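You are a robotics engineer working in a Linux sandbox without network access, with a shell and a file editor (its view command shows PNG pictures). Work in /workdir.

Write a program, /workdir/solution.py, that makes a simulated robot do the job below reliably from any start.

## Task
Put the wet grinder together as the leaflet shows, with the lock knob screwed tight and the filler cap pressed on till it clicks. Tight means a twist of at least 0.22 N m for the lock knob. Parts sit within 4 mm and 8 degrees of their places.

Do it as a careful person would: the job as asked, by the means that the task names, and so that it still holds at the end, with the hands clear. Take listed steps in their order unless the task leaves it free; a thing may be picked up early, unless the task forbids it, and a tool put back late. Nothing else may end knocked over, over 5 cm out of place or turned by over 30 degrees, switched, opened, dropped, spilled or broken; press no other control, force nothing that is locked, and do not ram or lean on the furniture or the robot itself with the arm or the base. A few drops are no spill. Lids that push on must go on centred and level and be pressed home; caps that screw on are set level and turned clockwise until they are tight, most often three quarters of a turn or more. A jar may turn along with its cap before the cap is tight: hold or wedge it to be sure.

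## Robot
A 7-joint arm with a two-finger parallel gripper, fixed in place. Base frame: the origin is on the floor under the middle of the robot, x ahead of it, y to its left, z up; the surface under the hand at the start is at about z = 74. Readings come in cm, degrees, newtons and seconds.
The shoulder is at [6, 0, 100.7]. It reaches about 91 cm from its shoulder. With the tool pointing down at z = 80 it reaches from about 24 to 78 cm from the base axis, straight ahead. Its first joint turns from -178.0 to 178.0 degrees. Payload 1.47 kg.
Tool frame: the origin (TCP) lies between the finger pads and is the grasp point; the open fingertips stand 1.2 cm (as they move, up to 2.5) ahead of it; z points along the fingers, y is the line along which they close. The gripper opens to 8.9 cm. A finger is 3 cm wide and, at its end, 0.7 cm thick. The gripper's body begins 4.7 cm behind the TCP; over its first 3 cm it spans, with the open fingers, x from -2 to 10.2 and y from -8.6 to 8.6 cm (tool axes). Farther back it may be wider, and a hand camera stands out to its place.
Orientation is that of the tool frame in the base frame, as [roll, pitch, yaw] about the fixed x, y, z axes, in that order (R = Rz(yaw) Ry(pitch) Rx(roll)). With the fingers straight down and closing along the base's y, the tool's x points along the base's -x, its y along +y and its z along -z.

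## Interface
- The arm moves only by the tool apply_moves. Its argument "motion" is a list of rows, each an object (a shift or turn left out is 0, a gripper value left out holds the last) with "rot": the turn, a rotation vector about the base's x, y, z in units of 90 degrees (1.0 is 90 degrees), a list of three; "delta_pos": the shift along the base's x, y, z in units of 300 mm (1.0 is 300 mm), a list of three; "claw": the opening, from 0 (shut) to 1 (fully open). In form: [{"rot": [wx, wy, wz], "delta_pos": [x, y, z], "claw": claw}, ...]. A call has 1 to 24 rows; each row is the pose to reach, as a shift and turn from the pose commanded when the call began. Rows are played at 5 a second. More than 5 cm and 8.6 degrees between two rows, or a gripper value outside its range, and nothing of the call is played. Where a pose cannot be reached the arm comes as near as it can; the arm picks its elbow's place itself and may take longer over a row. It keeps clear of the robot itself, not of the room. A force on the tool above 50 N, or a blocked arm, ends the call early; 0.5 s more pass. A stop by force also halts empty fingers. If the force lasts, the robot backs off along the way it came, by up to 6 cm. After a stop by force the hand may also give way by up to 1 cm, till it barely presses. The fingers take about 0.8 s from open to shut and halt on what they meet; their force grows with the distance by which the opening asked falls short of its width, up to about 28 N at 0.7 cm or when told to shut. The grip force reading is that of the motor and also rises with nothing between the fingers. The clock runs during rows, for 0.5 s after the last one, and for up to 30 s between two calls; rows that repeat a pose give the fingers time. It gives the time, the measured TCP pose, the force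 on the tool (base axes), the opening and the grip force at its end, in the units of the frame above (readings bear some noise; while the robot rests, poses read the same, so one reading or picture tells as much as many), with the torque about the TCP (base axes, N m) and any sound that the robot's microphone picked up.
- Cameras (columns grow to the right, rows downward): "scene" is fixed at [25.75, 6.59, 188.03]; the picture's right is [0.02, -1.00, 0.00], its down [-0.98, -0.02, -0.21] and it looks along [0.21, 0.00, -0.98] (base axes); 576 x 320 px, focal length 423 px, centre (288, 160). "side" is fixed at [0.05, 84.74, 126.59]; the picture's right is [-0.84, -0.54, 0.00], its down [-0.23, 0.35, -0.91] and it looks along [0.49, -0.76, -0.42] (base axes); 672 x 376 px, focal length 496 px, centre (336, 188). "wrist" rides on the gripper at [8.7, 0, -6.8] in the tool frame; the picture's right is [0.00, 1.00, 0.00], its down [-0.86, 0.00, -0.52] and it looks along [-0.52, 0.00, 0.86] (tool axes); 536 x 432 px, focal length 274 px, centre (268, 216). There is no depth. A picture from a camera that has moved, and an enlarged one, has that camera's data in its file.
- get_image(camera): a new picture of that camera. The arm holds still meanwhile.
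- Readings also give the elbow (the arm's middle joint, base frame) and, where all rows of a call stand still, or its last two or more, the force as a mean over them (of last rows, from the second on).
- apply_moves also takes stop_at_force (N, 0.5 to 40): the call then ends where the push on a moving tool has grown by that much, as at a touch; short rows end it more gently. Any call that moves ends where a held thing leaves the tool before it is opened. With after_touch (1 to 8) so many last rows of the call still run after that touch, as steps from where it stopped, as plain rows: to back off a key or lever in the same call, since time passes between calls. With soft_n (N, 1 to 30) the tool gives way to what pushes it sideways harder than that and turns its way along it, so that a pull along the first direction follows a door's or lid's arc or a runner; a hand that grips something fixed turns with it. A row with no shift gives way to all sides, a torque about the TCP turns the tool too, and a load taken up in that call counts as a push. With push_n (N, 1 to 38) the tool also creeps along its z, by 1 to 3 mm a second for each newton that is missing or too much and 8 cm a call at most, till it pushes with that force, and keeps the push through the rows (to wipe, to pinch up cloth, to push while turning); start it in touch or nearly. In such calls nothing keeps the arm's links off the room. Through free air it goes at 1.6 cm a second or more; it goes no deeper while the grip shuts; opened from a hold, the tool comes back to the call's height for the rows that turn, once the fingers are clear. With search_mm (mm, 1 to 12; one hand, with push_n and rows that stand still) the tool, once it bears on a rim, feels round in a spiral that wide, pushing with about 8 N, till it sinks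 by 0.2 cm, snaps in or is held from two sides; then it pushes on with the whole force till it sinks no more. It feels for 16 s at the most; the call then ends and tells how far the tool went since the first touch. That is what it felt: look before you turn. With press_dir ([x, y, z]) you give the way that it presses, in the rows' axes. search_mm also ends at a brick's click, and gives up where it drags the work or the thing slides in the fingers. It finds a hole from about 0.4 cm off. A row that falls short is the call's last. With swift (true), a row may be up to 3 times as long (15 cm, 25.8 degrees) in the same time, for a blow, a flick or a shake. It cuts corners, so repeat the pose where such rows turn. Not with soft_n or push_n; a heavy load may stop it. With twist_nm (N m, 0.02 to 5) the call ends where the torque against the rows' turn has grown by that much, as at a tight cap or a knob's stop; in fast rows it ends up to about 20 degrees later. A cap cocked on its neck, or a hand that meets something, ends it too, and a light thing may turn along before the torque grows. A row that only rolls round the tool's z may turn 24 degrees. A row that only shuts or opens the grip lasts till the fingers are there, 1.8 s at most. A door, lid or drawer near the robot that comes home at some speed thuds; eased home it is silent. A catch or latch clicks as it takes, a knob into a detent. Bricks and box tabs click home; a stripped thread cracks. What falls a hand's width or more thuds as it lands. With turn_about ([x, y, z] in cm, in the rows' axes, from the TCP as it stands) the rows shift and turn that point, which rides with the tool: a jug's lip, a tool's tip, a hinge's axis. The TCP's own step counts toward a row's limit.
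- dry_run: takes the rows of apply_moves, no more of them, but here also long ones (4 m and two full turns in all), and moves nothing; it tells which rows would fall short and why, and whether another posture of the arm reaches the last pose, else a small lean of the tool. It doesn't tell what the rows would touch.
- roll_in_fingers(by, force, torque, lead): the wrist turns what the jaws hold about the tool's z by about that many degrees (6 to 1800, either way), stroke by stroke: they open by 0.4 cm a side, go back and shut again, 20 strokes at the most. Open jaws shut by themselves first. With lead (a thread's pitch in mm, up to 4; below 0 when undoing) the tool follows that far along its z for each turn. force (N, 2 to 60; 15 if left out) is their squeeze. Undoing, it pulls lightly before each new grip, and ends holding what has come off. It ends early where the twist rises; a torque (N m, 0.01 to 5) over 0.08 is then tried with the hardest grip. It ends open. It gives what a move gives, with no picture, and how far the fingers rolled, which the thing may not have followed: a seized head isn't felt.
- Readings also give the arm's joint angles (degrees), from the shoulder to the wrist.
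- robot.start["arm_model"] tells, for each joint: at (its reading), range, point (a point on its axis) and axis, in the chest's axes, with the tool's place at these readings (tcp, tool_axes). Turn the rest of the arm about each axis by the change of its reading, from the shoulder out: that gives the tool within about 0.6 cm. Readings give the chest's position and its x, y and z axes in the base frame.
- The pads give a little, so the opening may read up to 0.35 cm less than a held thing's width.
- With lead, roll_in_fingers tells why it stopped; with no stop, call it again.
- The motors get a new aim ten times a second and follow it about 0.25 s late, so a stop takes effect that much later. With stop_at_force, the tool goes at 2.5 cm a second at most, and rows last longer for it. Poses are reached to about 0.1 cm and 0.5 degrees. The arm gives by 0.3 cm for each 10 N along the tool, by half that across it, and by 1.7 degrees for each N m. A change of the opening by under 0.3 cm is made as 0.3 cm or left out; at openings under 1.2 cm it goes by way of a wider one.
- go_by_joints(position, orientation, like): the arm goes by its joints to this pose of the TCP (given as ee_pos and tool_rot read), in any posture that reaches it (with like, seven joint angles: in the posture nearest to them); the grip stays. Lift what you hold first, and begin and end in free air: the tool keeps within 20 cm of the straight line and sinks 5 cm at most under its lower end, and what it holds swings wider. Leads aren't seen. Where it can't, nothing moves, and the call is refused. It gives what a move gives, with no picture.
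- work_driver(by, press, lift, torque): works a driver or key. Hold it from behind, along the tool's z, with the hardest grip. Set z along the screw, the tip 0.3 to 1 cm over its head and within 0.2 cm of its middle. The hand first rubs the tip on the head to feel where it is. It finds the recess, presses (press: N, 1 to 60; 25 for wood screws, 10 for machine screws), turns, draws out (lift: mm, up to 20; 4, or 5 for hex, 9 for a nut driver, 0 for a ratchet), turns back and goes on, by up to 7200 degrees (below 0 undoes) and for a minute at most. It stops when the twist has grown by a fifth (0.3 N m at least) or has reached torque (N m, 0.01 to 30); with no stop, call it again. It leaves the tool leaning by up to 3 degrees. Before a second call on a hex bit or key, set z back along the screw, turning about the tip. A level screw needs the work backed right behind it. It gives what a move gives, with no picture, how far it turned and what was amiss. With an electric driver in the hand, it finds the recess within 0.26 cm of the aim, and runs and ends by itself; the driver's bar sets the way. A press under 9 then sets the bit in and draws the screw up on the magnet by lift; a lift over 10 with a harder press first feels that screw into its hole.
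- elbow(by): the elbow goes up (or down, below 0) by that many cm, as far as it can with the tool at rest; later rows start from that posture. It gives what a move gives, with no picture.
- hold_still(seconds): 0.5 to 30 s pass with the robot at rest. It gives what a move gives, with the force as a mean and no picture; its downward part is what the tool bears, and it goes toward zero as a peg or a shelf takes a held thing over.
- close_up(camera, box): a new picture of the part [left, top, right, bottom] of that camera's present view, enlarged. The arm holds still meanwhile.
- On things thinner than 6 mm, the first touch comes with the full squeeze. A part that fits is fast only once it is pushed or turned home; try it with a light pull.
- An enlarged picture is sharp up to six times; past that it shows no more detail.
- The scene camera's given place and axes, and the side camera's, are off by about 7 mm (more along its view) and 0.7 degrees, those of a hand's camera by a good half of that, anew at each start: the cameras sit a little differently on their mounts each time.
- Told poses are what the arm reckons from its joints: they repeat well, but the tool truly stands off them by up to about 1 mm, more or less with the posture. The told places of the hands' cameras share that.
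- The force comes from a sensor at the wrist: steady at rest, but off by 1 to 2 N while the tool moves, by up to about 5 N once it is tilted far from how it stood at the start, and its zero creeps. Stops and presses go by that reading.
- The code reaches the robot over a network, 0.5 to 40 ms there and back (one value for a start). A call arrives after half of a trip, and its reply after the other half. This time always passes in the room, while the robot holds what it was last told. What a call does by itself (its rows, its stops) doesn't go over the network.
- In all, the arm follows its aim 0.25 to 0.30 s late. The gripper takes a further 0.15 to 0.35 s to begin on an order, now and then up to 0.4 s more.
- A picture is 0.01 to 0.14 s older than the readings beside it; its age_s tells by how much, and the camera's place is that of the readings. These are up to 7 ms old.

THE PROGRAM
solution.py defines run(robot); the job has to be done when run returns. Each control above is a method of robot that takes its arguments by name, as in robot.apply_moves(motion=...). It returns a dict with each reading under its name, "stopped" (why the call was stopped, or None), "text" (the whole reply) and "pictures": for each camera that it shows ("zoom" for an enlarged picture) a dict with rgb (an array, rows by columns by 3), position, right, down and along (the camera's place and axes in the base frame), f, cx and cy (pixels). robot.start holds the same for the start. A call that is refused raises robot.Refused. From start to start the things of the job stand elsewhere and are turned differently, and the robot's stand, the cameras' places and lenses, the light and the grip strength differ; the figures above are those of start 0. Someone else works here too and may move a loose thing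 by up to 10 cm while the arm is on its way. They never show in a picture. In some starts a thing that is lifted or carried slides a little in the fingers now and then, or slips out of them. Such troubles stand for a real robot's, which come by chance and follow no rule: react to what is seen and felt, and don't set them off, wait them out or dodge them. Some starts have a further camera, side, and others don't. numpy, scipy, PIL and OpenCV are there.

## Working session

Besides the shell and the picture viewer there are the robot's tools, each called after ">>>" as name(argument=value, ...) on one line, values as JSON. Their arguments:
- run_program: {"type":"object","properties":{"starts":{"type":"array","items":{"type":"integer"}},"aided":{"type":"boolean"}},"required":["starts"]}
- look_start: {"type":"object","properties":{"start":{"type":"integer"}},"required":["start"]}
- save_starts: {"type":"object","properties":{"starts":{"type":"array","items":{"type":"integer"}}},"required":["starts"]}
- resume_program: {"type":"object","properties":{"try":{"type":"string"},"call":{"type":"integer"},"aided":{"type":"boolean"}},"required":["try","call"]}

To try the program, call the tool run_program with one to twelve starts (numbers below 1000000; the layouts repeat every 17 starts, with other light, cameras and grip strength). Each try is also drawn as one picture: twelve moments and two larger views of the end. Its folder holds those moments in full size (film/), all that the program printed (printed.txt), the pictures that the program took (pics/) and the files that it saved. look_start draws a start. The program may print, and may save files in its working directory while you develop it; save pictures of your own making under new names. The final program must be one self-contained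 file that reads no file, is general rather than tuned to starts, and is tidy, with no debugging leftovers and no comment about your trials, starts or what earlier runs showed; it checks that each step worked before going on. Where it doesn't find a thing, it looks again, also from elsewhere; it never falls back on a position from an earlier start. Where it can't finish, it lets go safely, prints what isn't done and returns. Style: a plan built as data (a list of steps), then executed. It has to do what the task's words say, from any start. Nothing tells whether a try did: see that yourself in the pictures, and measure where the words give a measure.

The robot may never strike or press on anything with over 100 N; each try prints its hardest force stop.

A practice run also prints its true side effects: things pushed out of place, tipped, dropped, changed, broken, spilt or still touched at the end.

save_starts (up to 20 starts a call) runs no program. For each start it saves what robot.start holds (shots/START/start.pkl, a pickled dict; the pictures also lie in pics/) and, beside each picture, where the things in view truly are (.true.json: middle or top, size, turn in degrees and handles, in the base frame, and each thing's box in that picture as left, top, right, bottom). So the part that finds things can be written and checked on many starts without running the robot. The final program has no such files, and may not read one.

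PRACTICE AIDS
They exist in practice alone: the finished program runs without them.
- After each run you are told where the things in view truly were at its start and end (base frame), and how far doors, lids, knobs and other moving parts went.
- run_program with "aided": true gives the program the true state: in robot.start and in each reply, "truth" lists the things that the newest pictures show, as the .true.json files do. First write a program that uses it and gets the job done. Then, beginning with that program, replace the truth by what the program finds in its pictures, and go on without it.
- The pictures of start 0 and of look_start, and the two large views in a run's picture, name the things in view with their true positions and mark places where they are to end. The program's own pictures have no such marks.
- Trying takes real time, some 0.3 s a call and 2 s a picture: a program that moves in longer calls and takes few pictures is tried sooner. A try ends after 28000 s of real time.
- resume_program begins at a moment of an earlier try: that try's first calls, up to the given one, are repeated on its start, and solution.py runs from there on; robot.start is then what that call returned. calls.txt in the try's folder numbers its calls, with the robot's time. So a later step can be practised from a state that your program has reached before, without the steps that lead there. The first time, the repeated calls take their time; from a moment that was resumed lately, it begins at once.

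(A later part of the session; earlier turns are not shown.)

>>> run_program(starts=[188,189,190,191,192,193,194,195,196,197,198,199])

```text
start 188: the program ran to its end; ended at 876 s after 507 calls; force stops 0; side effects: none; picture: runs/095_start188/film.png
truly, at the start (base frame, cm): wet grinder middle [45.0, 17.9, 85.6], turned -85.0 degrees; drive ring middle [55.1, -4.4, 75.0], turned -88.0 degrees; grinder drum middle [34.5, 42.5, 79.4], turned -90.0 degrees; nylon washer middle [55.5, -15.9, 75.4], turned -88.0 degrees; roller holder middle [46.2, -6.2, 77.3], turned -88.0 degrees; roller stone middle [31.1, -5.5, 78.2], turned -88.0 degrees; batter wiper middle [38.1, -5.7, 77.7], turned -178.0 degrees; roller stone middle [31.4, -14.8, 78.2], turned -88.0 degrees; batter wiper middle [38.4, -13.7, 77.7], turned -178.0 degrees; pressure plate middle [47.0, -15.4, 75.2], turned -88.0 degrees; steel spring middle [54.8, -10.7, 75.3], turned -88.0 degrees; drum lid middle [59.9, 45.4, 77.9], turned -85.0 degrees; lock knob middle [62.6, -4.6, 75.5], turned -88.0 degrees; filler cap middle [62.6, -14.1, 75.1], turned -88.0 degrees; teal tray middle [46.3, -10.2, 76.7], turned -88.0 degrees
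truly, at the end (base frame, cm): wet grinder middle [45.0, 17.9, 85.6], turned -85.0 degrees; grinder drum middle [40.1, 17.5, 88.1], turned -116.0 degrees; roller holder middle [40.1, 17.5, 89.4], turned -86.0 degrees; roller stone middle [40.6, 12.4, 88.3], turned -83.0 degrees; batter wiper middle [46.0, 18.0, 88.1], turned -86.0 degrees; roller stone middle [39.6, 22.6, 88.3], turned 96.0 degrees; batter wiper middle [34.1, 17.1, 88.1], turned 94.0 degrees; pressure plate middle [40.1, 17.5, 93.2], turned -43.0 degrees; steel spring middle [40.1, 17.6, 94.9], turned -41.0 degrees; drum lid middle [40.2, 17.6, 96.6], turned -100.0 degrees; filler cap middle [40.2, 17.6, 100.1], turned 108.0 degrees
place drum: it is not where it was

start 189: the program ran to its end; ended at 922 s after 541 calls; force stops 0; side effects: none; picture: runs/095_start189/film.png
truly, at the start (base frame, cm): wet grinder middle [36.6, -33.9, 85.6], turned -137.0 degrees; drive ring middle [31.8, -58.0, 75.0], turned -135.0 degrees; grinder drum middle [50.9, -12.0, 79.4], turned -135.0 degrees; nylon washer middle [23.7, -66.1, 75.4], turned -135.0 degrees; roller holder middle [24.4, -52.7, 77.3], turned -135.0 degrees; roller stone middle [14.6, -41.3, 78.2], turned -135.0 degrees; batter wiper middle [19.3, -46.5, 77.7], turned 135.0 degrees; roller stone middle [8.0, -47.9, 78.2], turned -135.0 degrees; batter wiper middle [13.6, -52.1, 77.7], turned 135.0 degrees; pressure plate middle [18.2, -59.5, 75.2], turned -135.0 degrees; steel spring middle [27.0, -62.1, 75.3], turned -135.0 degrees; drum lid middle [71.0, -28.5, 77.9], turned -138.0 degrees; lock knob middle [36.8, -63.6, 75.5], turned -135.0 degrees; filler cap middle [29.8, -70.2, 75.1], turned -135.0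 degrees; teal tray middle [21.6, -55.5, 76.7], turned -135.0 degrees
truly, at the end (base frame, cm): wet grinder middle [36.6, -33.9, 85.6], turned -137.0 degrees; grinder drum middle [33.2, -30.4, 88.1], turned -170.0 degrees; roller holder middle [33.2, -30.3, 89.4], turned -138.0 degrees; roller stone middle [36.9, -26.8, 88.3], turned 46.0 degrees; batter wiper middle [37.3, -34.8, 88.1], turned -138.0 degrees; roller stone middle [29.6, -33.8, 88.3], turned -134.0 degrees; batter wiper middle [29.2, -25.9, 88.1], turned 42.0 degrees; pressure plate middle [33.3, -30.3, 93.2], turned -119.0 degrees; steel spring middle [33.2, -30.3, 94.9], turned -117.0 degrees; drum lid middle [33.2, -30.3, 96.6], turned -166.0 degrees; filler cap middle [33.2, -30.3, 100.1], turned -134.0 degrees
place lid: it is not where it was

start 190: the program ran to its end; ended at 922 s after 524 calls; force stops 0; side effects: none; picture: runs/095_start190/film.png
truly, at the start (base frame, cm): wet grinder middle [25.7, 48.7, 85.6], turned -46.0 degrees; drive ring middle [47.4, 42.4, 75.0], turned -45.0 degrees; grinder drum middle [2.5, 61.4, 79.4], turned -41.0 degrees; nylon washer middle [55.5, 34.3, 75.4], turned -45.0 degrees; roller holder middle [42.1, 35.0, 77.3], turned -45.0 degrees; roller stone middle [30.7, 25.2, 78.2], turned -45.0 degrees; batter wiper middle [35.9, 29.9, 77.7], turned -135.0 degrees; roller stone middle [37.2, 18.6, 78.2], turned -45.0 degrees; batter wiper middle [41.5, 24.2, 77.7], turned -135.0 degrees; pressure plate middle [48.9, 28.8, 75.2], turned -45.0 degrees; steel spring middle [51.5, 37.6, 75.3], turned -45.0 degrees; drum lid middle [18.7, 80.3, 77.9], turned -42.0 degrees; lock knob middle [53.0, 47.4, 75.5], turned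 -45.0 degrees; filler cap middle [59.5, 40.4, 75.1], turned -45.0 degrees; teal tray middle [44.9, 32.2, 76.7], turned -45.0 degrees
truly, at the end (base frame, cm): wet grinder middle [25.7, 48.7, 85.6], turned -46.0 degrees; drive ring middle [22.2, 45.3, 82.1], turned 130.0 degrees; grinder drum middle [22.2, 45.3, 88.1], turned -72.0 degrees; roller holder middle [22.1, 45.3, 89.4], turned -48.0 degrees; roller stone middle [25.7, 41.7, 88.3], turned -45.0 degrees; batter wiper middle [26.5, 49.4, 88.1], turned -48.0 degrees; roller stone middle [18.6, 48.9, 88.3], turned 136.0 degrees; batter wiper middle [17.7, 41.3, 88.1], turned 132.0 degrees; pressure plate middle [22.1, 45.3, 93.2], turned -12.0 degrees; steel spring middle [22.1, 45.3, 94.9], turned -18.0 degrees; drum lid middle [22.1, 45.4, 96.6], turned -53.0 degrees; lock knob middle [22.1, 45.3, 97.0], turned 135.0 degrees; filler cap middle [22.1, 45.4, 100.1], turned 136.0 degrees
place drive ring: the fingers did not close on it

start 191: the program ran to its end; ended at 913 s after 542 calls; force stops 0; side effects: none; picture: runs/095_start191/film.png
truly, at the start (base frame, cm): wet grinder middle [39.0, 39.6, 85.6], turned -48.0 degrees; drive ring middle [62.1, 34.4, 75.0], turned -44.0 degrees; grinder drum middle [16.6, 53.5, 79.4], turned -46.0 degrees; nylon washer middle [70.4, 26.4, 75.4], turned -44.0 degrees; roller holder middle [56.9, 26.9, 77.3], turned -44.0 degrees; roller stone middle [45.7, 16.9, 78.2], turned -44.0 degrees; batter wiper middle [50.8, 21.6, 77.7], turned -134.0 degrees; roller stone middle [52.4, 10.4, 78.2], turned -44.0 degrees; batter wiper middle [56.6, 16.1, 77.7], turned -134.0 degrees; pressure plate middle [63.9, 20.8, 75.2], turned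 -44.0 degrees; steel spring middle [66.3, 29.6, 75.3], turned -44.0 degrees; drum lid middle [35.9, 72.4, 77.9], turned -49.0 degrees; lock knob middle [67.7, 39.4, 75.5], turned -44.0 degrees; filler cap middle [74.3, 32.6, 75.1], turned -44.0 degrees
truly, at the end (base frame, cm): wet grinder middle [39.0, 39.6, 85.6], turned -48.0 degrees; drive ring middle [35.3, 36.4, 82.1], turned -20.0 degrees; grinder drum middle [35.3, 36.4, 88.1], turned -71.0 degrees; roller holder middle [35.3, 36.4, 89.4], turned -50.0 degrees; roller stone middle [38.7, 32.6, 88.3], turned -46.0 degrees; batter wiper middle [39.8, 40.3, 88.1], turned -50.0 degrees; roller stone middle [31.9, 40.2, 88.3], turned 134.0 degrees; batter wiper middle [30.7, 32.5, 88.1], turned 130.0 degrees; pressure plate middle [35.2, 36.3, 93.2], turned -19.0 degrees; steel spring middle [35.3, 36.3, 94.9], turned -19.0 degrees; drum lid middle [35.4, 36.4, 96.6], turned -62.0 degrees; filler cap middle [35.4, 36.4, 100.1], turned -32.0 degrees

start 192: the program ran to its end; ended at 867 s after 501 calls; force stops 0; side effects: none; picture: runs/095_start192/film.png
truly, at the start (base frame, cm): wet grinder middle [36.3, 34.4, 85.6], turned -45.0 degrees; drive ring middle [62.5, 28.1, 75.0], turned -45.0 degrees; grinder drum middle [15.6, 47.4, 79.4], turned -45.0 degrees; nylon washer middle [70.6, 20.0, 75.4], turned -45.0 degrees; roller holder middle [57.1, 20.7, 77.3], turned -45.0 degrees; roller stone middle [45.7, 11.0, 78.2], turned -45.0 degrees; batter wiper middle [50.9, 15.7, 77.7], turned -135.0 degrees; roller stone middle [52.2, 4.4, 78.2], turned -45.0 degrees; batter wiper middle [56.5, 10.0, 77.7], turned -135.0 degrees; pressure plate middle [64.0, 14.6,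 75.2], turned -45.0 degrees; steel spring middle [66.5, 23.3, 75.3], turned -45.0 degrees; drum lid middle [31.1, 67.8, 77.9], turned -56.0 degrees; lock knob middle [68.2, 33.1, 75.5], turned -45.0 degrees; filler cap middle [74.6, 26.1, 75.1], turned -45.0 degrees; teal tray middle [59.9, 17.9, 76.7], turned -45.0 degrees
truly, at the end (base frame, cm): wet grinder middle [36.3, 34.4, 85.6], turned -45.0 degrees; drive ring middle [32.8, 30.9, 82.1], turned -50.0 degrees; grinder drum middle [32.8, 31.0, 88.1], turned -58.0 degrees; nylon washer middle [32.9, 31.0, 91.3], turned -8.0 degrees; roller holder middle [32.8, 30.9, 89.4], turned -47.0 degrees; roller stone middle [36.5, 27.3, 88.3], turned -43.0 degrees; batter wiper middle [37.2, 35.0, 88.1], turned -47.0 degrees; roller stone middle [29.3, 34.5, 88.3], turned 136.0 degrees; batter wiper middle [28.4, 26.9, 88.1], turned 133.0 degrees; pressure plate middle [32.9, 30.9, 93.2], turned -22.0 degrees; steel spring middle [32.9, 31.0, 94.9], turned -20.0 degrees; drum lid middle [32.9, 31.0, 96.6], turned -83.0 degrees; filler cap middle [32.9, 31.0, 100.1], turned -31.0 degrees
place drum: it slipped out of the fingers

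start 193: the program ran to its end; ended at 880 s after 502 calls; force stops 0; side effects: none; picture: runs/095_start193/film.png
truly, at the start (base frame, cm): wet grinder middle [37.0, 33.5, 85.6], turned -40.0 degrees; drive ring middle [62.4, 27.0, 75.0], turned -45.0 degrees; grinder drum middle [13.5, 49.5, 79.4], turned -49.0 degrees; nylon washer middle [70.6, 19.0, 75.4], turned -45.0 degrees; roller holder middle [57.2, 19.6, 77.3], turned -45.0 degrees; roller stone middle [45.9, 9.7, 78.2], turned -45.0 degrees; batter wiper middle [51.0, 14.4, 77.7], turned -135.0 degrees; roller stone middle [52.5, 3.1, 78.2], turned -45.0 degrees; batter wiper middle [56.7, 8.8, 77.7], turned -135.0 degrees; pressure plate middle [64.1, 13.5, 75.2], turned -45.0 degrees; steel spring middle [66.6, 22.3, 75.3], turned -45.0 degrees; drum lid middle [32.6, 69.3, 77.9], turned -43.0 degrees; lock knob middle [68.0, 32.0, 75.5], turned -45.0 degrees; filler cap middle [74.6, 25.1, 75.1], turned -45.0 degrees
truly, at the end (base frame, cm): wet grinder middle [37.0, 33.5, 85.6], turned -40.0 degrees; drive ring middle [33.9, 29.7, 82.1], turned -139.0 degrees; grinder drum middle [33.9, 29.7, 88.1], turned -101.0 degrees; nylon washer middle [33.8, 29.7, 91.3], turned -63.0 degrees; roller holder middle [33.8, 29.7, 89.4], turned -42.0 degrees; roller stone middle [29.8, 33.0, 88.3], turned 142.0 degrees; batter wiper middle [37.8, 34.2, 88.1], turned -42.0 degrees; roller stone middle [37.8, 26.5, 88.3], turned -38.0 degrees; batter wiper middle [29.8, 25.3, 88.1], turned 138.0 degrees; pressure plate middle [33.9, 29.7, 93.2], turned -18.0 degrees; steel spring middle [33.9, 29.7, 94.9], turned -30.0 degrees; drum lid middle [33.9, 29.8, 96.6], turned -71.0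 degrees; filler cap middle [33.9, 29.8, 100.1], turned -6.0 degrees

start 194: the program ran to its end; ended at 909 s after 523 calls; force stops 0; side effects: none; picture: runs/095_start194/film.png
truly, at the start (base frame, cm): wet grinder middle [52.1, 11.5, 85.6], turned -87.0 degrees; drive ring middle [64.0, -9.8, 75.0], turned -91.0 degrees; grinder drum middle [45.3, 40.8, 79.4], turned -89.0 degrees; nylon washer middle [63.8, -21.3, 75.4], turned -91.0 degrees; roller holder middle [54.9, -11.1, 77.3], turned -91.0 degrees; roller stone middle [40.0, -9.7, 78.2], turned -91.0 degrees; batter wiper middle [47.0, -10.2, 77.7], turned 179.0 degrees; roller stone middle [39.8, -19.0, 78.2], turned -91.0 degrees; batter wiper middle [46.8, -18.2, 77.7], turned 179.0 degrees; pressure plate middle [55.3, -20.3, 75.2], turned -91.0 degrees; steel spring middle [63.4, -16.1, 75.3], turned -91.0 degrees; drum lid middle [70.3, 41.2, 77.9], turned -76.0 degrees; lock knob middle [71.5, -10.4, 75.5], turned -91.0 degrees; filler cap middle [71.0, -19.9, 75.1], turned -91.0 degrees
truly, at the end (base frame, cm): wet grinder middle [52.1, 11.5, 85.6], turned -87.0 degrees; drive ring middle [47.1, 11.2, 82.1], turned -84.0 degrees; grinder drum middle [47.2, 11.2, 88.1], turned -131.0 degrees; roller holder middle [47.1, 11.3, 89.4], turned -89.0 degrees; roller stone middle [47.4, 6.2, 88.3], turned -86.0 degrees; batter wiper middle [53.1, 11.3, 88.1], turned -89.0 degrees; roller stone middle [46.9, 16.4, 88.3], turned 94.0 degrees; batter wiper middle [41.2, 11.1, 88.1], turned 91.0 degrees; pressure plate middle [47.1, 11.2, 93.2], turned -58.0 degrees; drum lid middle [47.3, 11.3, 96.6], turned -92.0 degrees; lock knob middle [47.1, 11.2, 97.0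], turned -155.0 degrees; filler cap middle [47.3, 11.3, 100.1], turned 73.0 degrees
place pressure plate: it slipped out of the fingers

start 195: the program ran to its end; ended at 985 s after 578 calls; force stops 0; side effects: none; picture: runs/095_start195/film.png
truly, at the start (base frame, cm): wet grinder middle [32.6, 41.1, 85.6], turned -41.0 degrees; drive ring middle [56.0, 35.6, 75.0], turned -48.0 degrees; grinder drum middle [9.0, 54.2, 79.4], turned -38.0 degrees; nylon washer middle [63.6, 27.0, 75.4], turned -48.0 degrees; roller holder middle [50.3, 28.5, 77.3], turned -48.0 degrees; roller stone middle [38.3, 19.3, 78.2], turned -48.0 degrees; batter wiper middle [43.8, 23.7, 77.7], turned -138.0 degrees; roller stone middle [44.5, 12.4, 78.2], turned -48.0 degrees; batter wiper middle [49.1, 17.7, 77.7], turned -138.0 degrees; pressure plate middle [56.8, 21.9, 75.2], turned -48.0 degrees; steel spring middle [59.8, 30.5, 75.3], turned -48.0 degrees; drum lid middle [25.0, 75.0, 77.9], turned -51.0 degrees; lock knob middle [61.9, 40.2, 75.5], turned -48.0 degrees; filler cap middle [68.0, 32.9, 75.1], turned -48.0 degrees; teal tray middle [52.9, 25.5, 76.7], turned -48.0 degrees
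truly, at the end (base frame, cm): wet grinder middle [32.6, 41.1, 85.6], turned -41.0 degrees; grinder drum middle [29.4, 37.4, 88.1], turned -62.0 degrees; roller holder middle [29.4, 37.4, 89.4], turned -42.0 degrees; roller stone middle [25.4, 40.8, 88.3], turned 141.0 degrees; batter wiper middle [33.4, 41.9, 88.1], turned -42.0 degrees; roller stone middle [33.3, 34.1, 88.3], turned -39.0 degrees; batter wiper middle [25.3, 33.0, 88.1], turned 138.0 degrees; pressure plate middle [29.4, 37.4, 93.2], turned -25.0 degrees; drum lid middle [29.4, 37.5, 96.6], turned -67.0 degrees; lock knob middle [29.4, 37.4, 97.0], turned -112.0 degrees; filler cap middle [29.4, 37.5, 100.1], turned 79.0 degrees
place second stone: it slipped out of the fingers
place pressure plate: it slipped out of the fingers
place lid: it is not where it was

start 196: the program ran to its end; ended at 866 s after 507 calls; force stops 0; side effects: none; picture: runs/095_start196/film.png
truly, at the start (base frame, cm): wet grinder middle [53.2, 6.3, 85.6], turned -89.0 degrees; drive ring middle [63.5, -13.9, 75.0], turned -91.0 degrees; grinder drum middle [44.5, 32.0, 79.4], turned -91.0 degrees; nylon washer middle [63.4, -25.4, 75.4], turned -91.0 degrees; roller holder middle [54.5, -15.3, 77.3], turned -91.0 degrees; roller stone middle [39.5, -14.0, 78.2], turned -91.0 degrees; batter wiper middle [46.5, -14.4, 77.7], turned 179.0 degrees; roller stone middle [39.4, -23.3, 78.2], turned -91.0 degrees; batter wiper middle [46.4, -22.4, 77.7], turned 179.0 degrees; pressure plate middle [54.9, -24.5, 75.2], turned -91.0 degrees; steel spring middle [62.9, -20.2, 75.3], turned -91.0 degrees; drum lid middle [69.0, 31.7, 77.9], turned -82.0 degrees; lock knob middle [71.0, -14.5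, 75.5], turned -91.0 degrees; filler cap middle [70.6, -24.0, 75.1], turned -91.0 degrees
truly, at the end (base frame, cm): wet grinder middle [53.2, 6.3, 85.6], turned -89.0 degrees; grinder drum middle [48.2, 6.1, 88.1], turned -137.0 degrees; roller holder middle [48.2, 6.2, 89.4], turned -91.0 degrees; roller stone middle [48.4, 1.1, 88.3], turned -87.0 degrees; batter wiper middle [54.2, 6.1, 88.1], turned -91.0 degrees; roller stone middle [48.1, 11.3, 88.3], turned 93.0 degrees; batter wiper middle [42.3, 6.2, 88.1], turned 89.0 degrees; pressure plate middle [48.2, 6.2, 93.2], turned -63.0 degrees; steel spring middle [48.4, 6.2, 94.9], turned -63.0 degrees; drum lid middle [48.3, 6.2, 96.6], turned -98.0 degrees; lock knob middle [48.3, 6.2, 97.0], turned -137.0 degrees; filler cap middle [48.3, 6.2, 100.1], turned 60.0 degrees

start 197: the program ran to its end; ended at 867 s after 500 calls; force stops 0; side effects: none; picture: runs/095_start197/film.png
truly, at the start (base frame, cm): wet grinder middle [39.2, -29.9, 85.6], turned -135.0 degrees; drive ring middle [31.8, -50.9, 75.0], turned -135.0 degrees; grinder drum middle [51.5, -5.4, 79.4], turned -132.0 degrees; nylon washer middle [23.7, -59.0, 75.4], turned -135.0 degrees; roller holder middle [24.4, -45.6, 77.3], turned -135.0 degrees; roller stone middle [14.6, -34.2, 78.2], turned -135.0 degrees; batter wiper middle [19.3, -39.4, 77.7], turned 135.0 degrees; roller stone middle [8.0, -40.8, 78.2], turned -135.0 degrees; batter wiper middle [13.6, -45.1, 77.7], turned 135.0 degrees; pressure plate middle [18.2, -52.5, 75.2], turned -135.0 degrees; steel spring middle [27.0, -55.0, 75.3], turned -135.0 degrees; drum lid middle [70.4, -22.4, 77.9], turned -144.0 degrees; lock knob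 middle [36.8, -56.6, 75.5], turned -135.0 degrees; filler cap middle [29.8, -63.1, 75.1], turned -135.0 degrees
truly, at the end (base frame, cm): wet grinder middle [39.2, -29.9, 85.6], turned -135.0 degrees; grinder drum middle [35.7, -26.4, 88.1], turned 176.0 degrees; roller holder middle [35.7, -26.4, 89.4], turned -136.0 degrees; roller stone middle [32.1, -30.1, 88.3], turned -133.0 degrees; batter wiper middle [39.9, -30.7, 88.1], turned -136.0 degrees; roller stone middle [39.3, -22.7, 88.3], turned 47.0 degrees; batter wiper middle [31.6, -22.1, 88.1], turned 44.0 degrees; pressure plate middle [35.7, -26.4, 93.2], turned -101.0 degrees; steel spring middle [35.7, -26.4, 94.9], turned -110.0 degrees; drum lid middle [35.8, -26.4, 96.6], turned -165.0 degrees; filler cap middle [35.8, -26.4, 100.1], turned 24.0 degrees

start 198: the program ran to its end; ended at 1057 s after 247 calls; force stops 0; side effects: none; picture: runs/095_start198/film.png
truly, at the start (base frame, cm): wet grinder middle [48.4, -29.8, 85.6], turned -134.0 degrees; drive ring middle [37.8, -51.6, 75.0], turned -136.0 degrees; grinder drum middle [58.0, -5.0, 79.4], turned -135.0 degrees; nylon washer middle [29.5, -59.6, 75.4], turned -136.0 degrees; roller holder middle [30.5, -46.2, 77.3], turned -136.0 degrees; roller stone middle [20.9, -34.6, 78.2], turned -136.0 degrees; batter wiper middle [25.5, -39.9, 77.7], turned 134.0 degrees; roller stone middle [14.2, -41.1, 78.2], turned -136.0 degrees; batter wiper middle [19.7, -45.5, 77.7], turned 134.0 degrees; pressure plate middle [24.2, -52.9, 75.2], turned -136.0 degrees; steel spring middle [32.9, -55.7, 75.3], turned -136.0 degrees; drum lid middle [78.9, -21.3, 77.9], turned -125.0 degrees; lock knob middle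 [42.6, -57.4, 75.5], turned -136.0 degrees; filler cap middle [35.6, -63.8, 75.1], turned -136.0 degrees; teal tray middle [27.6, -49.0, 76.7], turned -136.0 degrees
truly, at the end (base frame, cm): wet grinder middle [48.4, -29.8, 85.6], turned -134.0 degrees; drive ring middle [39.6, -45.6, 75.6], turned -109.0 degrees; grinder drum middle [58.0, -5.0, 79.4], turned -135.0 degrees; nylon washer middle [29.5, -59.6, 75.4], turned -136.0 degrees; roller holder middle [30.5, -46.2, 77.3], turned -136.0 degrees; roller stone middle [20.9, -34.6, 78.2], turned -136.0 degrees; batter wiper middle [25.5, -39.9, 77.7], turned 134.0 degrees; roller stone middle [14.2, -41.1, 78.2], turned -136.0 degrees; batter wiper middle [19.7, -45.5, 77.7], turned 134.0 degrees; pressure plate middle [24.2, -52.9, 75.2], turned -136.0 degrees; steel spring middle [32.9, -55.7, 75.3], turned -136.0 degrees; drum lid middle [78.9, -21.3, 77.9], turned -125.0 degrees; lock knob middle [42.6, -57.4, 75.5], turned -136.0 degrees; filler cap middle [35.6, -63.8, 75.1], turned -136.0 degrees
place drive ring: it slipped out of the fingers
place drive ring: not found: drive ring
place drive ring: not found: drive ring
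place drive ring: not found: drive ring
place drive ring: not found: drive ring
place drive ring: not found: drive ring
place drive ring: not found: drive ring
place drive ring: not found: drive ring
Giving up: could not place the drive ring.  Not done: place drive ring, place drum, place nylon washer, place roller holder, align roller holder, place first stone, place second stone, place first wiper, place second wiper, place pressure plate, place spring, place lock knob, tighten lock knob, place lid, place filler cap, press filler cap

start 199: the program ran to its end; ended at 941 s after 543 calls; force stops 0; side effects: none; picture: runs/095_start199/film.png
truly, at the start (base frame, cm): wet grinder middle [51.3, 10.8, 85.6], turned -86.0 degrees; drive ring middle [59.9, -9.1, 75.0], turned -88.0 degrees; grinder drum middle [40.2, 39.6, 79.4], turned -87.0 degrees; nylon washer middle [60.2, -20.6, 75.4], turned -88.0 degrees; roller holder middle [50.9, -10.9, 77.3], turned -88.0 degrees; roller stone middle [35.9, -10.2, 78.2], turned -88.0 degrees; batter wiper middle [42.9, -10.3, 77.7], turned -178.0 degrees; roller stone middle [36.1, -19.5, 78.2], turned -88.0 degrees; batter wiper middle [43.1, -18.3, 77.7], turned -178.0 degrees; pressure plate middle [51.7, -20.1, 75.2], turned -88.0 degrees; steel spring middle [59.5, -15.5, 75.3], turned -88.0 degrees; drum lid middle [64.4, 40.3, 77.9], turned -87.0 degrees; lock knob middle [67.4, -9.4, 75.5], turned -88.0 degrees; filler cap middle [67.3, -19.0, 75.1], turned -88.0 degrees; teal tray middle [51.0, -14.9, 76.7], turned -88.0 degrees
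truly, at the end (base frame, cm): wet grinder middle [51.3, 10.8, 85.6], turned -86.0 degrees; grinder drum middle [46.4, 10.5, 88.1], turned -129.0 degrees; roller holder middle [46.3, 10.5, 89.4], turned -89.0 degrees; roller stone middle [46.6, 5.4, 88.3], turned -84.0 degrees; batter wiper middle [52.3, 10.6, 88.1], turned -89.0 degrees; roller stone middle [46.0, 15.6, 88.3], turned 96.0 degrees; batter wiper middle [40.3, 10.3, 88.1], turned 91.0 degrees; pressure plate middle [46.3, 10.4, 93.2], turned -56.0 degrees; steel spring middle [46.3, 10.5, 94.9], turned -59.0 degrees; drum lid middle [46.4, 10.5, 96.6], turned -109.0 degrees; filler cap middle [46.4, 10.5, 100.1], turned 77.0 degrees
place second stone: it slipped out of the fingers
```

View /workdir/runs/095_start198/film.png

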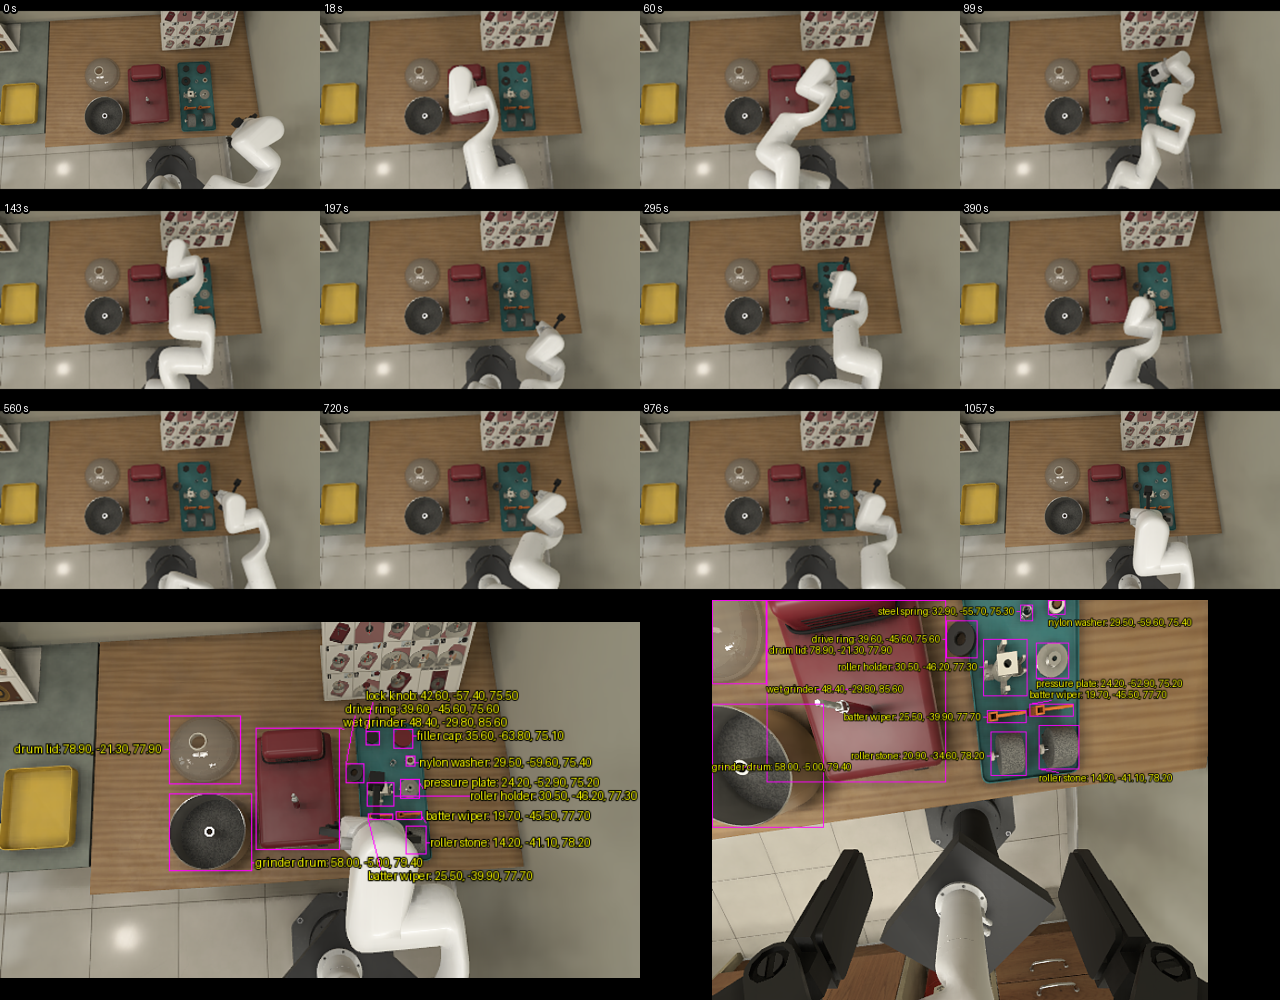

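```bash
cd /workdir; ls runs/095_start198/pics | grep png | head -80 | tr '\n' ' '; echo; head -60 runs/095_start198/calls.txt | cut -c1-150; cat dev/mg.py
```

```text
000_scene.png 000_side.png 000_wrist.png 001_scene.png 005_zoom.png 007_zoom.png 010_zoom.png 012_zoom.png 015_zoom.png 017_zoom.png 020_zoom.png 024_zoom.png 026_zoom.png 029_zoom.png 033_zoom.png 035_zoom.png 039_zoom.png 042_zoom.png 048_wrist.png 049_zoom.png 054_zoom.png 061_zoom.png 071_wrist.png 072_zoom.png 077_zoom.png 080_zoom.png 083_zoom.png 086_zoom.png 089_zoom.png 091_zoom.png 094_zoom.png 097_zoom.png 100_zoom.png 103_zoom.png 105_zoom.png 110_wrist.png 111_zoom.png 114_zoom.png 116_zoom.png 119_zoom.png 121_zoom.png 124_zoom.png 126_zoom.png 129_zoom.png 131_zoom.png 134_zoom.png 136_zoom.png 139_zoom.png 143_wrist.png 144_zoom.png 146_zoom.png 149_zoom.png 151_zoom.png 154_zoom.png 156_zoom.png 158_zoom.png 161_zoom.png 163_zoom.png 166_zoom.png 168_zoom.png 171_zoom.png 175_wrist.png 176_zoom.png 178_zoom.png 180_zoom.png 183_zoom.png 185_zoom.png 187_zoom.png 190_zoom.png 192_zoom.png 194_zoom.png 197_zoom.png 199_zoom.png 201_zoom.png 208_wrist.png 209_zoom.png 211_zoom.png 214_zoom.png 216_zoom.png 218_zoom.png 
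1 0.0 s get_image
2 4.2 s go_by_joints
3 6.2 s apply_moves
4 6.2 s close_up
5 9.4 s apply_moves
6 9.4 s close_up
7 12.5 s apply_moves
8 12.5 s close_up
9 15.2 s apply_moves
10 15.2 s close_up
11 18.1 s apply_moves
12 18.1 s close_up
13 22.3 s apply_moves
14 22.3 s close_up
15 26.5 s apply_moves
16 26.5 s close_up
17 30.1 s apply_moves
18 33.7 s apply_moves
19 33.7 s close_up
20 37.1 s apply_moves
21 37.1 s close_up
22 41.3 s apply_moves
23 41.3 s close_up
24 44.9 s apply_moves
25 48.5 s apply_moves
26 48.5 s close_up
27 50.1 s apply_moves
28 50.1 s close_up
29 53.6 s apply_moves
30 56.9 s apply_moves
31 56.9 s close_up
32 59.7 s apply_moves
33 59.7 s close_up
34 79.8 s apply_moves
35 81.5 s go_by_joints
36 85.6 s apply_moves
37 85.7 s get_image
38 85.9 s close_up
39 87.6 s apply_moves
40 93.0 s apply_moves
41 94.3 s apply_moves
42 94.3 s close_up
43 95.7 s apply_moves
44 96.7 s apply_moves
45 97.6 s apply_moves
46 99.2 s apply_moves
47 101.2 s apply_moves
48 101.2 s close_up
49 103.4 s apply_moves
50 105.0 s apply_moves
51 107.3 s apply_moves
52 109.1 s apply_moves
53 110.2 s apply_moves
54 111.8 s apply_moves
55 117.0 s apply_moves
56 117.0 s get_image
57 117.5 s close_up
58 119.1 s apply_moves
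59 125.9 s apply_moves
60 125.9 s close_up
import sys,glob,cv2,numpy as np
def montage(files,labels,out,cols=6,w=230):
    tiles=[]
    for f,l in zip(files,labels):
        im=cv2.imread(f); im=cv2.resize(im,(w,int(w*0.806)),interpolation=cv2.INTER_AREA)
        cv2.putText(im,l,(3,14),0,0.45,(0,255,255),1); tiles.append(im)
    while len(tiles)%cols: tiles.append(0*tiles[0])
    cv2.imwrite(out,np.vstack([np.hstack(tiles[i:i+cols]) for i in range(0,len(tiles),cols)]))
if __name__=='__main__':
    d,a,b,out=sys.argv[1],int(sys.argv[2]),int(sys.argv[3]),sys.argv[4]
    fs=[f for f in sorted(glob.glob(f'/workdir/runs/{d}/pics/*.png')) if a<=int(f.split('/')[-1][:3])<=b]
    montage(fs,[f.split('/')[-1][:-4] for f in fs],out)
```

```bash
cd /workdir/dev; python mg.py 095_start198 48 139 m1.png; cat src/e_bench.py
```

```text
# ---------------------------------------------------------------- the bench: what stands where

@dataclass(eq=False)
class Thing:
    name: str
    kind: Kind
    pose: Optional[np.ndarray] = None       # where it was last seen
    seated: bool = False
    disturbed: bool = False                 # it no longer lies as it was laid out

    @property
    def place(self):
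        return self.pose[:3, 3]

    @property
    def guises(self):
        """The kinds as which it is sought: a stone that has gone astray may have toppled."""
        return STONES if self.kind in STONES and self.pose is not None else (self.kind,)


LARGE, STONES = (TRAY, GRINDER, DRUM, LID), (STONE, FLAT_STONE)
FOOT = SHOULDER * (1, 1, 0) + TABLE * UP

# Turn of the hand, pitch, and where the spindle's tip then stands in the camera's frame.
CALIBRATION_VIEWS = [(0, 0, (0, 0, 16)), (60, -30, (-8, 0, 14)), (120, 0, (0, 0, 16)), (0, -25, (0, -8, 22)),
                     (-60, -30, (8, 0, 14)), (-120, 0, (0, 2.5, 15)), (0, 20, (0, -7, 14)), (0, 0, (0, -6, 13))]


def at_ease(angle):
    """A tool pose high above everything, toward a bearing."""
    return hand(SHOULDER + 35 * direction(angle) + 17 * UP, angle + 180, -15)


def wide_lookouts(angle):
    """Places from which to look for a large thing: each a point, a height, a radius and a heading."""
    return [(FOOT + far * direction(angle + a), 48, 45, None)
            for far, a in ((50, 5), (55, 25), (45, -20), (45, 50), (60, 0), (65, 35), (50, -50), (55, 75))]


class Bench:
    def __init__(self, robot, parts):
        self.robot, self.arm, self.table = robot, Arm(robot), TABLE
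        self.tray, self.grinder, self.parts = Thing('tray', TRAY), Thing('grinder', GRINDER), parts
        self.spindle = Thing('spindle', STUD)
        self.clearing = Thing('clearing', FLAT_STONE)       # a spot of open table
        self.posts, self.mistaken, self.vacated = [], [], None
        self.load, self.held = None, None       # the part in the fingers and its pose in the tool's frame

    # Moving about.

    def heights(self, margin, without=None):
        solids = [mapped(thing.pose, solid) for thing in self.known(self.load, without) for solid in thing.kind.solids]
        solids += [mapped(post, WIPER_POST) for post in self.posts if not without or apart(post, without.pose) > 1]
        if self.tray.pose is not None:
            solids += [mapped(self.tray.pose, solid) for solid in (TRAY_FLOOR, *LEAFLET)]
        return HeightMap(solids, margin, self.table)

    def level(self, kind, places):
        """How high the origin of a loose thing is when it stands at these places."""
        if kind in (TRAY, GRINDER) or self.spindle.pose is None:
            return kind.height + self.table
        solids = [mapped(self.tray.pose, TRAY_FLOOR), *(mapped(self.grinder.pose, s) for s in GRINDER.solids[:2])]
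        solids += [mapped(drum.pose, DRUM.solids[1]) for drum in self.parts if drum.kind is DRUM and drum.seated]
        return kind.height + HeightMap(solids, 0, self.table).under(places)

    def bulk(self):
        """Points on the hand and on what it holds, in the tool's frame."""
        points = [HAND_POINTS, finger_points(self.arm.opening, 1.0)]
        return np.vstack(points + [mapped(self.held, solid) for solid in (self.load.kind.solids if self.load else [])])

    def route(self, goal):
        """The poses by which to go up, across and down to a goal: the lowest way clear of everything."""
        start, bulk = self.arm.tool, self.bulk()
        spare = 0.8 if reachable(start, 0.8) else 4.0

        def ascent(pose, level):
            """The poses by which to rise from a pose to a level, drawing in where the arm is too short."""
            top = lifted(pose, max(0.0, level - pose[2, 3]))
            straight = drawn_in = top
            while stretch(straight)[0] > FULL_STRETCH and straight[2, 3] > pose[2, 3] + 0.5:
                straight = lifted(straight, -0.5)
            for _ in range(40):
                if stretch(drawn_in)[0] < FULL_STRETCH:
                    break
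                drawn_in = shifted(drawn_in, -direction(bearing(top[:3, 3])))
            return [straight, drawn_in]

        def free(first, last):
            at, turn = blend(first, last)
            if apart(first, last) < 0.01 and turn < 0.1:
                return True
            shares = np.linspace(0, 1, int(max(distance(first, last), turn / 4)) + 2)
            return all(reachable(pose, spare) and room.gap(pose, bulk) > margin for pose in map(at, shares))

        for margin in np.array([1, 0.5, 0.2]) * (self.load.kind if self.load else Kind).berth:
            room = self.heights(margin)
            for level in np.arange(min(start[2, 3], goal[2, 3]), 126.0, 1.5):
                route = [start, *ascent(start, level), *ascent(goal, level)[::-1], goal]
                if all(free(*leg) for leg in zip(route, route[1:])):
                    return [last for first, last in zip(route, route[1:]) if not np.allclose(first, last, atol=1e-3)]
        raise Trouble('there is no clear way for the hand')

    def travel(self, goal, speed=3.5):
        for pose in self.route(goal):
            self.arm.move(pose, speed)

    def sighting(self, point, tool, sight):
        """The tool pose, turned like this one, from which a point stands at sight in the camera's frame."""
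        return shifted(tool, point - mapped(tool @ self.arm.lens, sight))

    def look_down(self, point, height, facing=None):
        """Bring the camera over a point, if possible with the picture's top or bottom toward facing."""
        room, bulk, options = self.heights(2.0), self.bulk(), []
        easy = bearing(point) + 180
        headings = [(abs(turn) / 40, easy + turn) for turn in range(-120, 121, 30)]
        headings += [] if facing is None else [(-6, facing), (-6, facing + 180)]
        for (cost, heading), pitch, rise, back in product(headings, (-18, -28), (0, 4, 8, 14), (0, 5, 10, 20)):
            eye = point + (height + rise) * UP - back * direction(bearing(point))
            cost += rise + 1.5 * back + (pitch if height > 40 else -pitch) / 10
            options.append((cost, self.sighting(eye, hand(eye, heading, pitch), 0 * UP)))
        for _, tool in sorted(options, key=lambda option: option[0]):
            if comfortable(tool) and room.gap(tool, bulk) > 2.0:
                return self.travel(tool)
        raise Trouble('there is no place to look from')

    # Finding things.

    def candidates(self, view, kind, around, span, known=()):
        """The likeliest (merit, pose) pairs for a thing of this kind in a view."""
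        places, found, large = grid(around, span, kind.step), [], kind in LARGE
        places[:, 2] = self.level(kind, places)
        view = view.toned(evened) if kind is GRINDER else view
        for other in known:
            if not large and other.kind not in LARGE:
                places = places[norm((places - other.place)[:, :2], axis=1) > 1.8]
        turns = [frame(yaw=a) for a in np.arange(0, kind.period or 1, 4 if large else 8)]
        for _, pose in search(view, kind, turns, places, kind.step, True, 4 if large else 6):
            for start in [pose, *(pose @ twin for twin in kind.twins)]:
                if large:
                    fitted, merit, _ = fit([view], kind, start, (1, 1, 1, 0, 0, 5 * bool(kind.period)), 2 * kind.step)
                else:
                    fitted, merit = refind(view, kind, start, 5 * kind.step, kind.slack, 9)
                    merit *= 1.0 if (abs(inv(self.tray.pose) @ fitted)[:2, 3] < (21, 10)).all() else 0.75
                merit *= likeness(view, kind, fitted, coloured=kind is STONE)
                found.append((merit, lifted(fitted, (pose - fitted)[2, 3])))
        return found

    def known(self, *without):
        return [thing for thing in (self.tray, self.grinder, *self.parts)
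                if thing.pose is not None and thing not in without]

    def vacant(self, kind, pose, others):
        """Whether a thing of this kind could stand at a pose, given where the others are."""
        if any(other is kind and distance(pose, wrong) < 1.8 for other, wrong in self.mistaken):
            return False
        if kind in (DRUM, LID):
            return all(apart(pose, other.pose) > (18 if other.kind in (DRUM, LID) else 10)
                       for other in others if other.kind in LARGE and not other.seated)
        return kind in LARGE or all(distance(pose, other.pose) > 1.8 for other in others if other.kind not in LARGE)

    def identify(self, view, things, around, span):
        """Give each of these things the best free match that the view has; gives those that got none."""
        offers = [(merit, pose, kind) for kind in dict.fromkeys(kind for thing in things for kind in thing.guises)
                  for merit, pose in self.candidates(view, kind, around, span, self.known(*things))
                  if merit > kind.least]
        missing = list(things)
        for _, pose, kind in sorted(offers, key=lambda offer: (offer[2] in (DRUM, LID, SPRING), -offer[0])):
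            thing = next((thing for thing in missing if kind in thing.guises), None)
            if thing and self.vacant(kind, pose, self.known(*missing)):
                thing.disturbed |= thing.pose is not None and (kind is FLAT_STONE or apart(pose, thing.pose) > 1.5)
                thing.kind, thing.pose = kind, pose
                missing.remove(thing)
        return missing

    def find(self, things, lookouts):
        """Look down from one place after another till all these things are found."""
        for point, height, radius, facing in lookouts:
            with suppress(Trouble):
                self.look_down(point, height, facing)
            things = self.identify(self.arm.look(point, radius), things, point, 1.3 * radius)
            if not things:
                return
        raise Trouble('not found: ' + ', '.join(thing.name for thing in things))

    def find_tray(self, lookouts):
        """The tray's x is made to point away from the robot, toward the leaflet."""
        self.find([self.tray], lookouts)
        if self.tray.pose[:3, 0] @ direction(bearing(self.tray.place)) < 0:
            self.tray.pose = self.tray.pose @ frame(yaw=180)

    def survey(self):
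        """Take up an easy posture, find everything, and learn how the camera sits on the hand."""
        picture = self.robot.get_image(camera='scene')['pictures']['scene']
        view = View(picture, camera_of(picture))
        shown = [offer for kind in (GRINDER, TRAY) for offer in sorted(
            self.candidates(view, kind, FOOT, 75), key=lambda offer: -offer[0])[:1] if offer[0] > 0.1]
        angle = bearing(shown[0][1][:3, 3]) if shown else 0.0
        self.arm.unwind(at_ease(angle))
        self.find([self.grinder], wide_lookouts(angle))
        angle = bearing(self.grinder.place)
        self.find_tray(wide_lookouts(angle - 20))
        self.find([part for part in self.parts if part.kind in LARGE], wide_lookouts(angle))
        self.calibrate()
        self.find_tray([(self.tray.place, 46, 36, yaw_of(self.tray.pose) + 90)] + wide_lookouts(angle - 20))
        self.find([part for part in self.parts if part.kind not in LARGE], self.lookouts())
        self.posts = [lifted(part.pose, self.table - part.place[2]) for part in self.parts if part.kind is WIPER]
        self.vacated = next(lifted(part.pose, self.table - part.place[2]) for part in self.parts if part.kind is DRUM)

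    def choose_clearing(self, part):
        """Of the table that the drum has left free, the spot farthest from everything but this part."""
        spots = [shifted(self.vacated, 4 * direction(angle)) for angle in range(0, 360, 45)]
        self.clearing.pose = max(spots, key=lambda spot: min(apart(spot, other.pose) for other in self.known(part)))

    def lookouts(self):
        """Places from which to look for a small part: over the tray, then round about it."""
        across, tray = yaw_of(self.tray.pose) + 90, self.tray.pose
        return ([(self.tray.place, 35, 23, across)]
                + [(mapped(tray, (x, 0, 0)), 28, 14, facing) for facing in (across, None) for x in (-12, 11)]
                + [(mapped(tray, (x, y, 0)), 27, 20, None) for x, y in product((0, -16, 13), (-14, 14))])

    def calibrate(self):
        """Look at the spindle's tip from all sides: that tells its place and the camera's mount."""
        arm = self.arm
        for aside in (0, 8, -8):
            with suppress(Trouble):
                self.find([self.grinder], [(mapped(self.grinder.pose, (3, aside, 0)), 45, 30, None)])
            tip, views, seeds = self.grinder.pose @ frame(STUD.height * UP), [], []
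            for turn, pitch, sight in CALIBRATION_VIEWS:
                tool = hand(0 * UP, bearing(tip[:3, 3]) + 180 + turn, pitch)
                tools = [self.sighting(tip[:3, 3], tool, np.multiply(sight, near)) for near in (1, 0.92, 0.84)]
                for tool in list(filter(comfortable, tools))[:1]:
                    with suppress(Trouble):
                        self.travel(tool)
                    view = arm.look(tip[:3, 3], STUD.size)
                    seed, quality = refind(view, STUD, tip, 1.2, (0.3, 0.3, 0.1, 0, 0, 0))
                    if quality > 0.6:
                        views, seeds = views + [view], seeds + [seed]
                        tip = np.mean(seeds, 0)
            if len(views) >= 5:
                tip, quality, mount = fit(views, STUD, tip, (1, 1, 1, 0, 0, 0), 0.15, (0.4,) * 3 + (0.5,) * 3, seeds)
                if quality > 0.4:
                    arm.lens, self.table = arm.lens @ mount, tip[2, 3] - STUD.height
                    self.spindle.pose, self.grinder.pose = tip, tip @ frame(-STUD.height * UP)
                    return
        raise Trouble('the spindle could not be measured')

    def track(self, view, around):
        """Notice loose parts that are no longer where they were; gives those not found again."""
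        astray = []
        for part in self.parts:
            if not part.seated and part.pose is not None and view.shows(part.place[None])[0]:
                pose, quality = refind(view, part.kind, part.pose, 0.5, part.kind.slack)
                if quality * likeness(view, part.kind, pose) < 0.12:
                    astray.append(part)
        return self.identify(view, astray, around, 22) if astray else []

    def in_drum(self, pose):
        return any(part.kind is DRUM and part.seated and apart(pose, part.pose) < 10 for part in self.parts)

    def grounded(self, kind, pose):
        """The pose, kept at a height that the surface under it allows."""
        level = self.level(kind, pose[:3, 3])
        if kind.perch and self.in_drum(pose):
            return lifted(pose, level - kind.perch - pose[2, 3])
        return lifted(pose, np.clip(pose[2, 3], level - kind.perch - 0.15, level + 0.15) - pose[2, 3])

    def locate(self, part):
        """Measure a loose part from straight above; gives the close picture of it."""
        self.mistaken = []
        for _ in range(6):
            above = part.place
            elsewhere = wide_lookouts(bearing(self.grinder.place)) if part.kind in LARGE else self.lookouts()
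            with suppress(Trouble):
                self.look_down(above, 19)
            if part in self.track(self.arm.look(), above):
                self.find([part], [(above, 36, 28, None)] + elsewhere)
            if norm(part.place - above) > 2.5:
                continue
            view, kind = self.arm.look(part.place, part.kind.size), part.kind
            starts = [part.pose, *(part.pose @ twin for twin in kind.twins)]
            for span in (0.8, 2.0):
                pose, quality = max((refind(view, kind, start, span, kind.slack, 6) for start in starts),
                                    key=lambda found: found[1] * likeness(view, kind, found[0]))
                if quality > 0.55:
                    part.pose = self.grounded(kind, pose)
                    return view
            self.mistaken.append((kind, part.pose))
            self.find([part], elsewhere)
        raise Trouble('it could not be measured')
```

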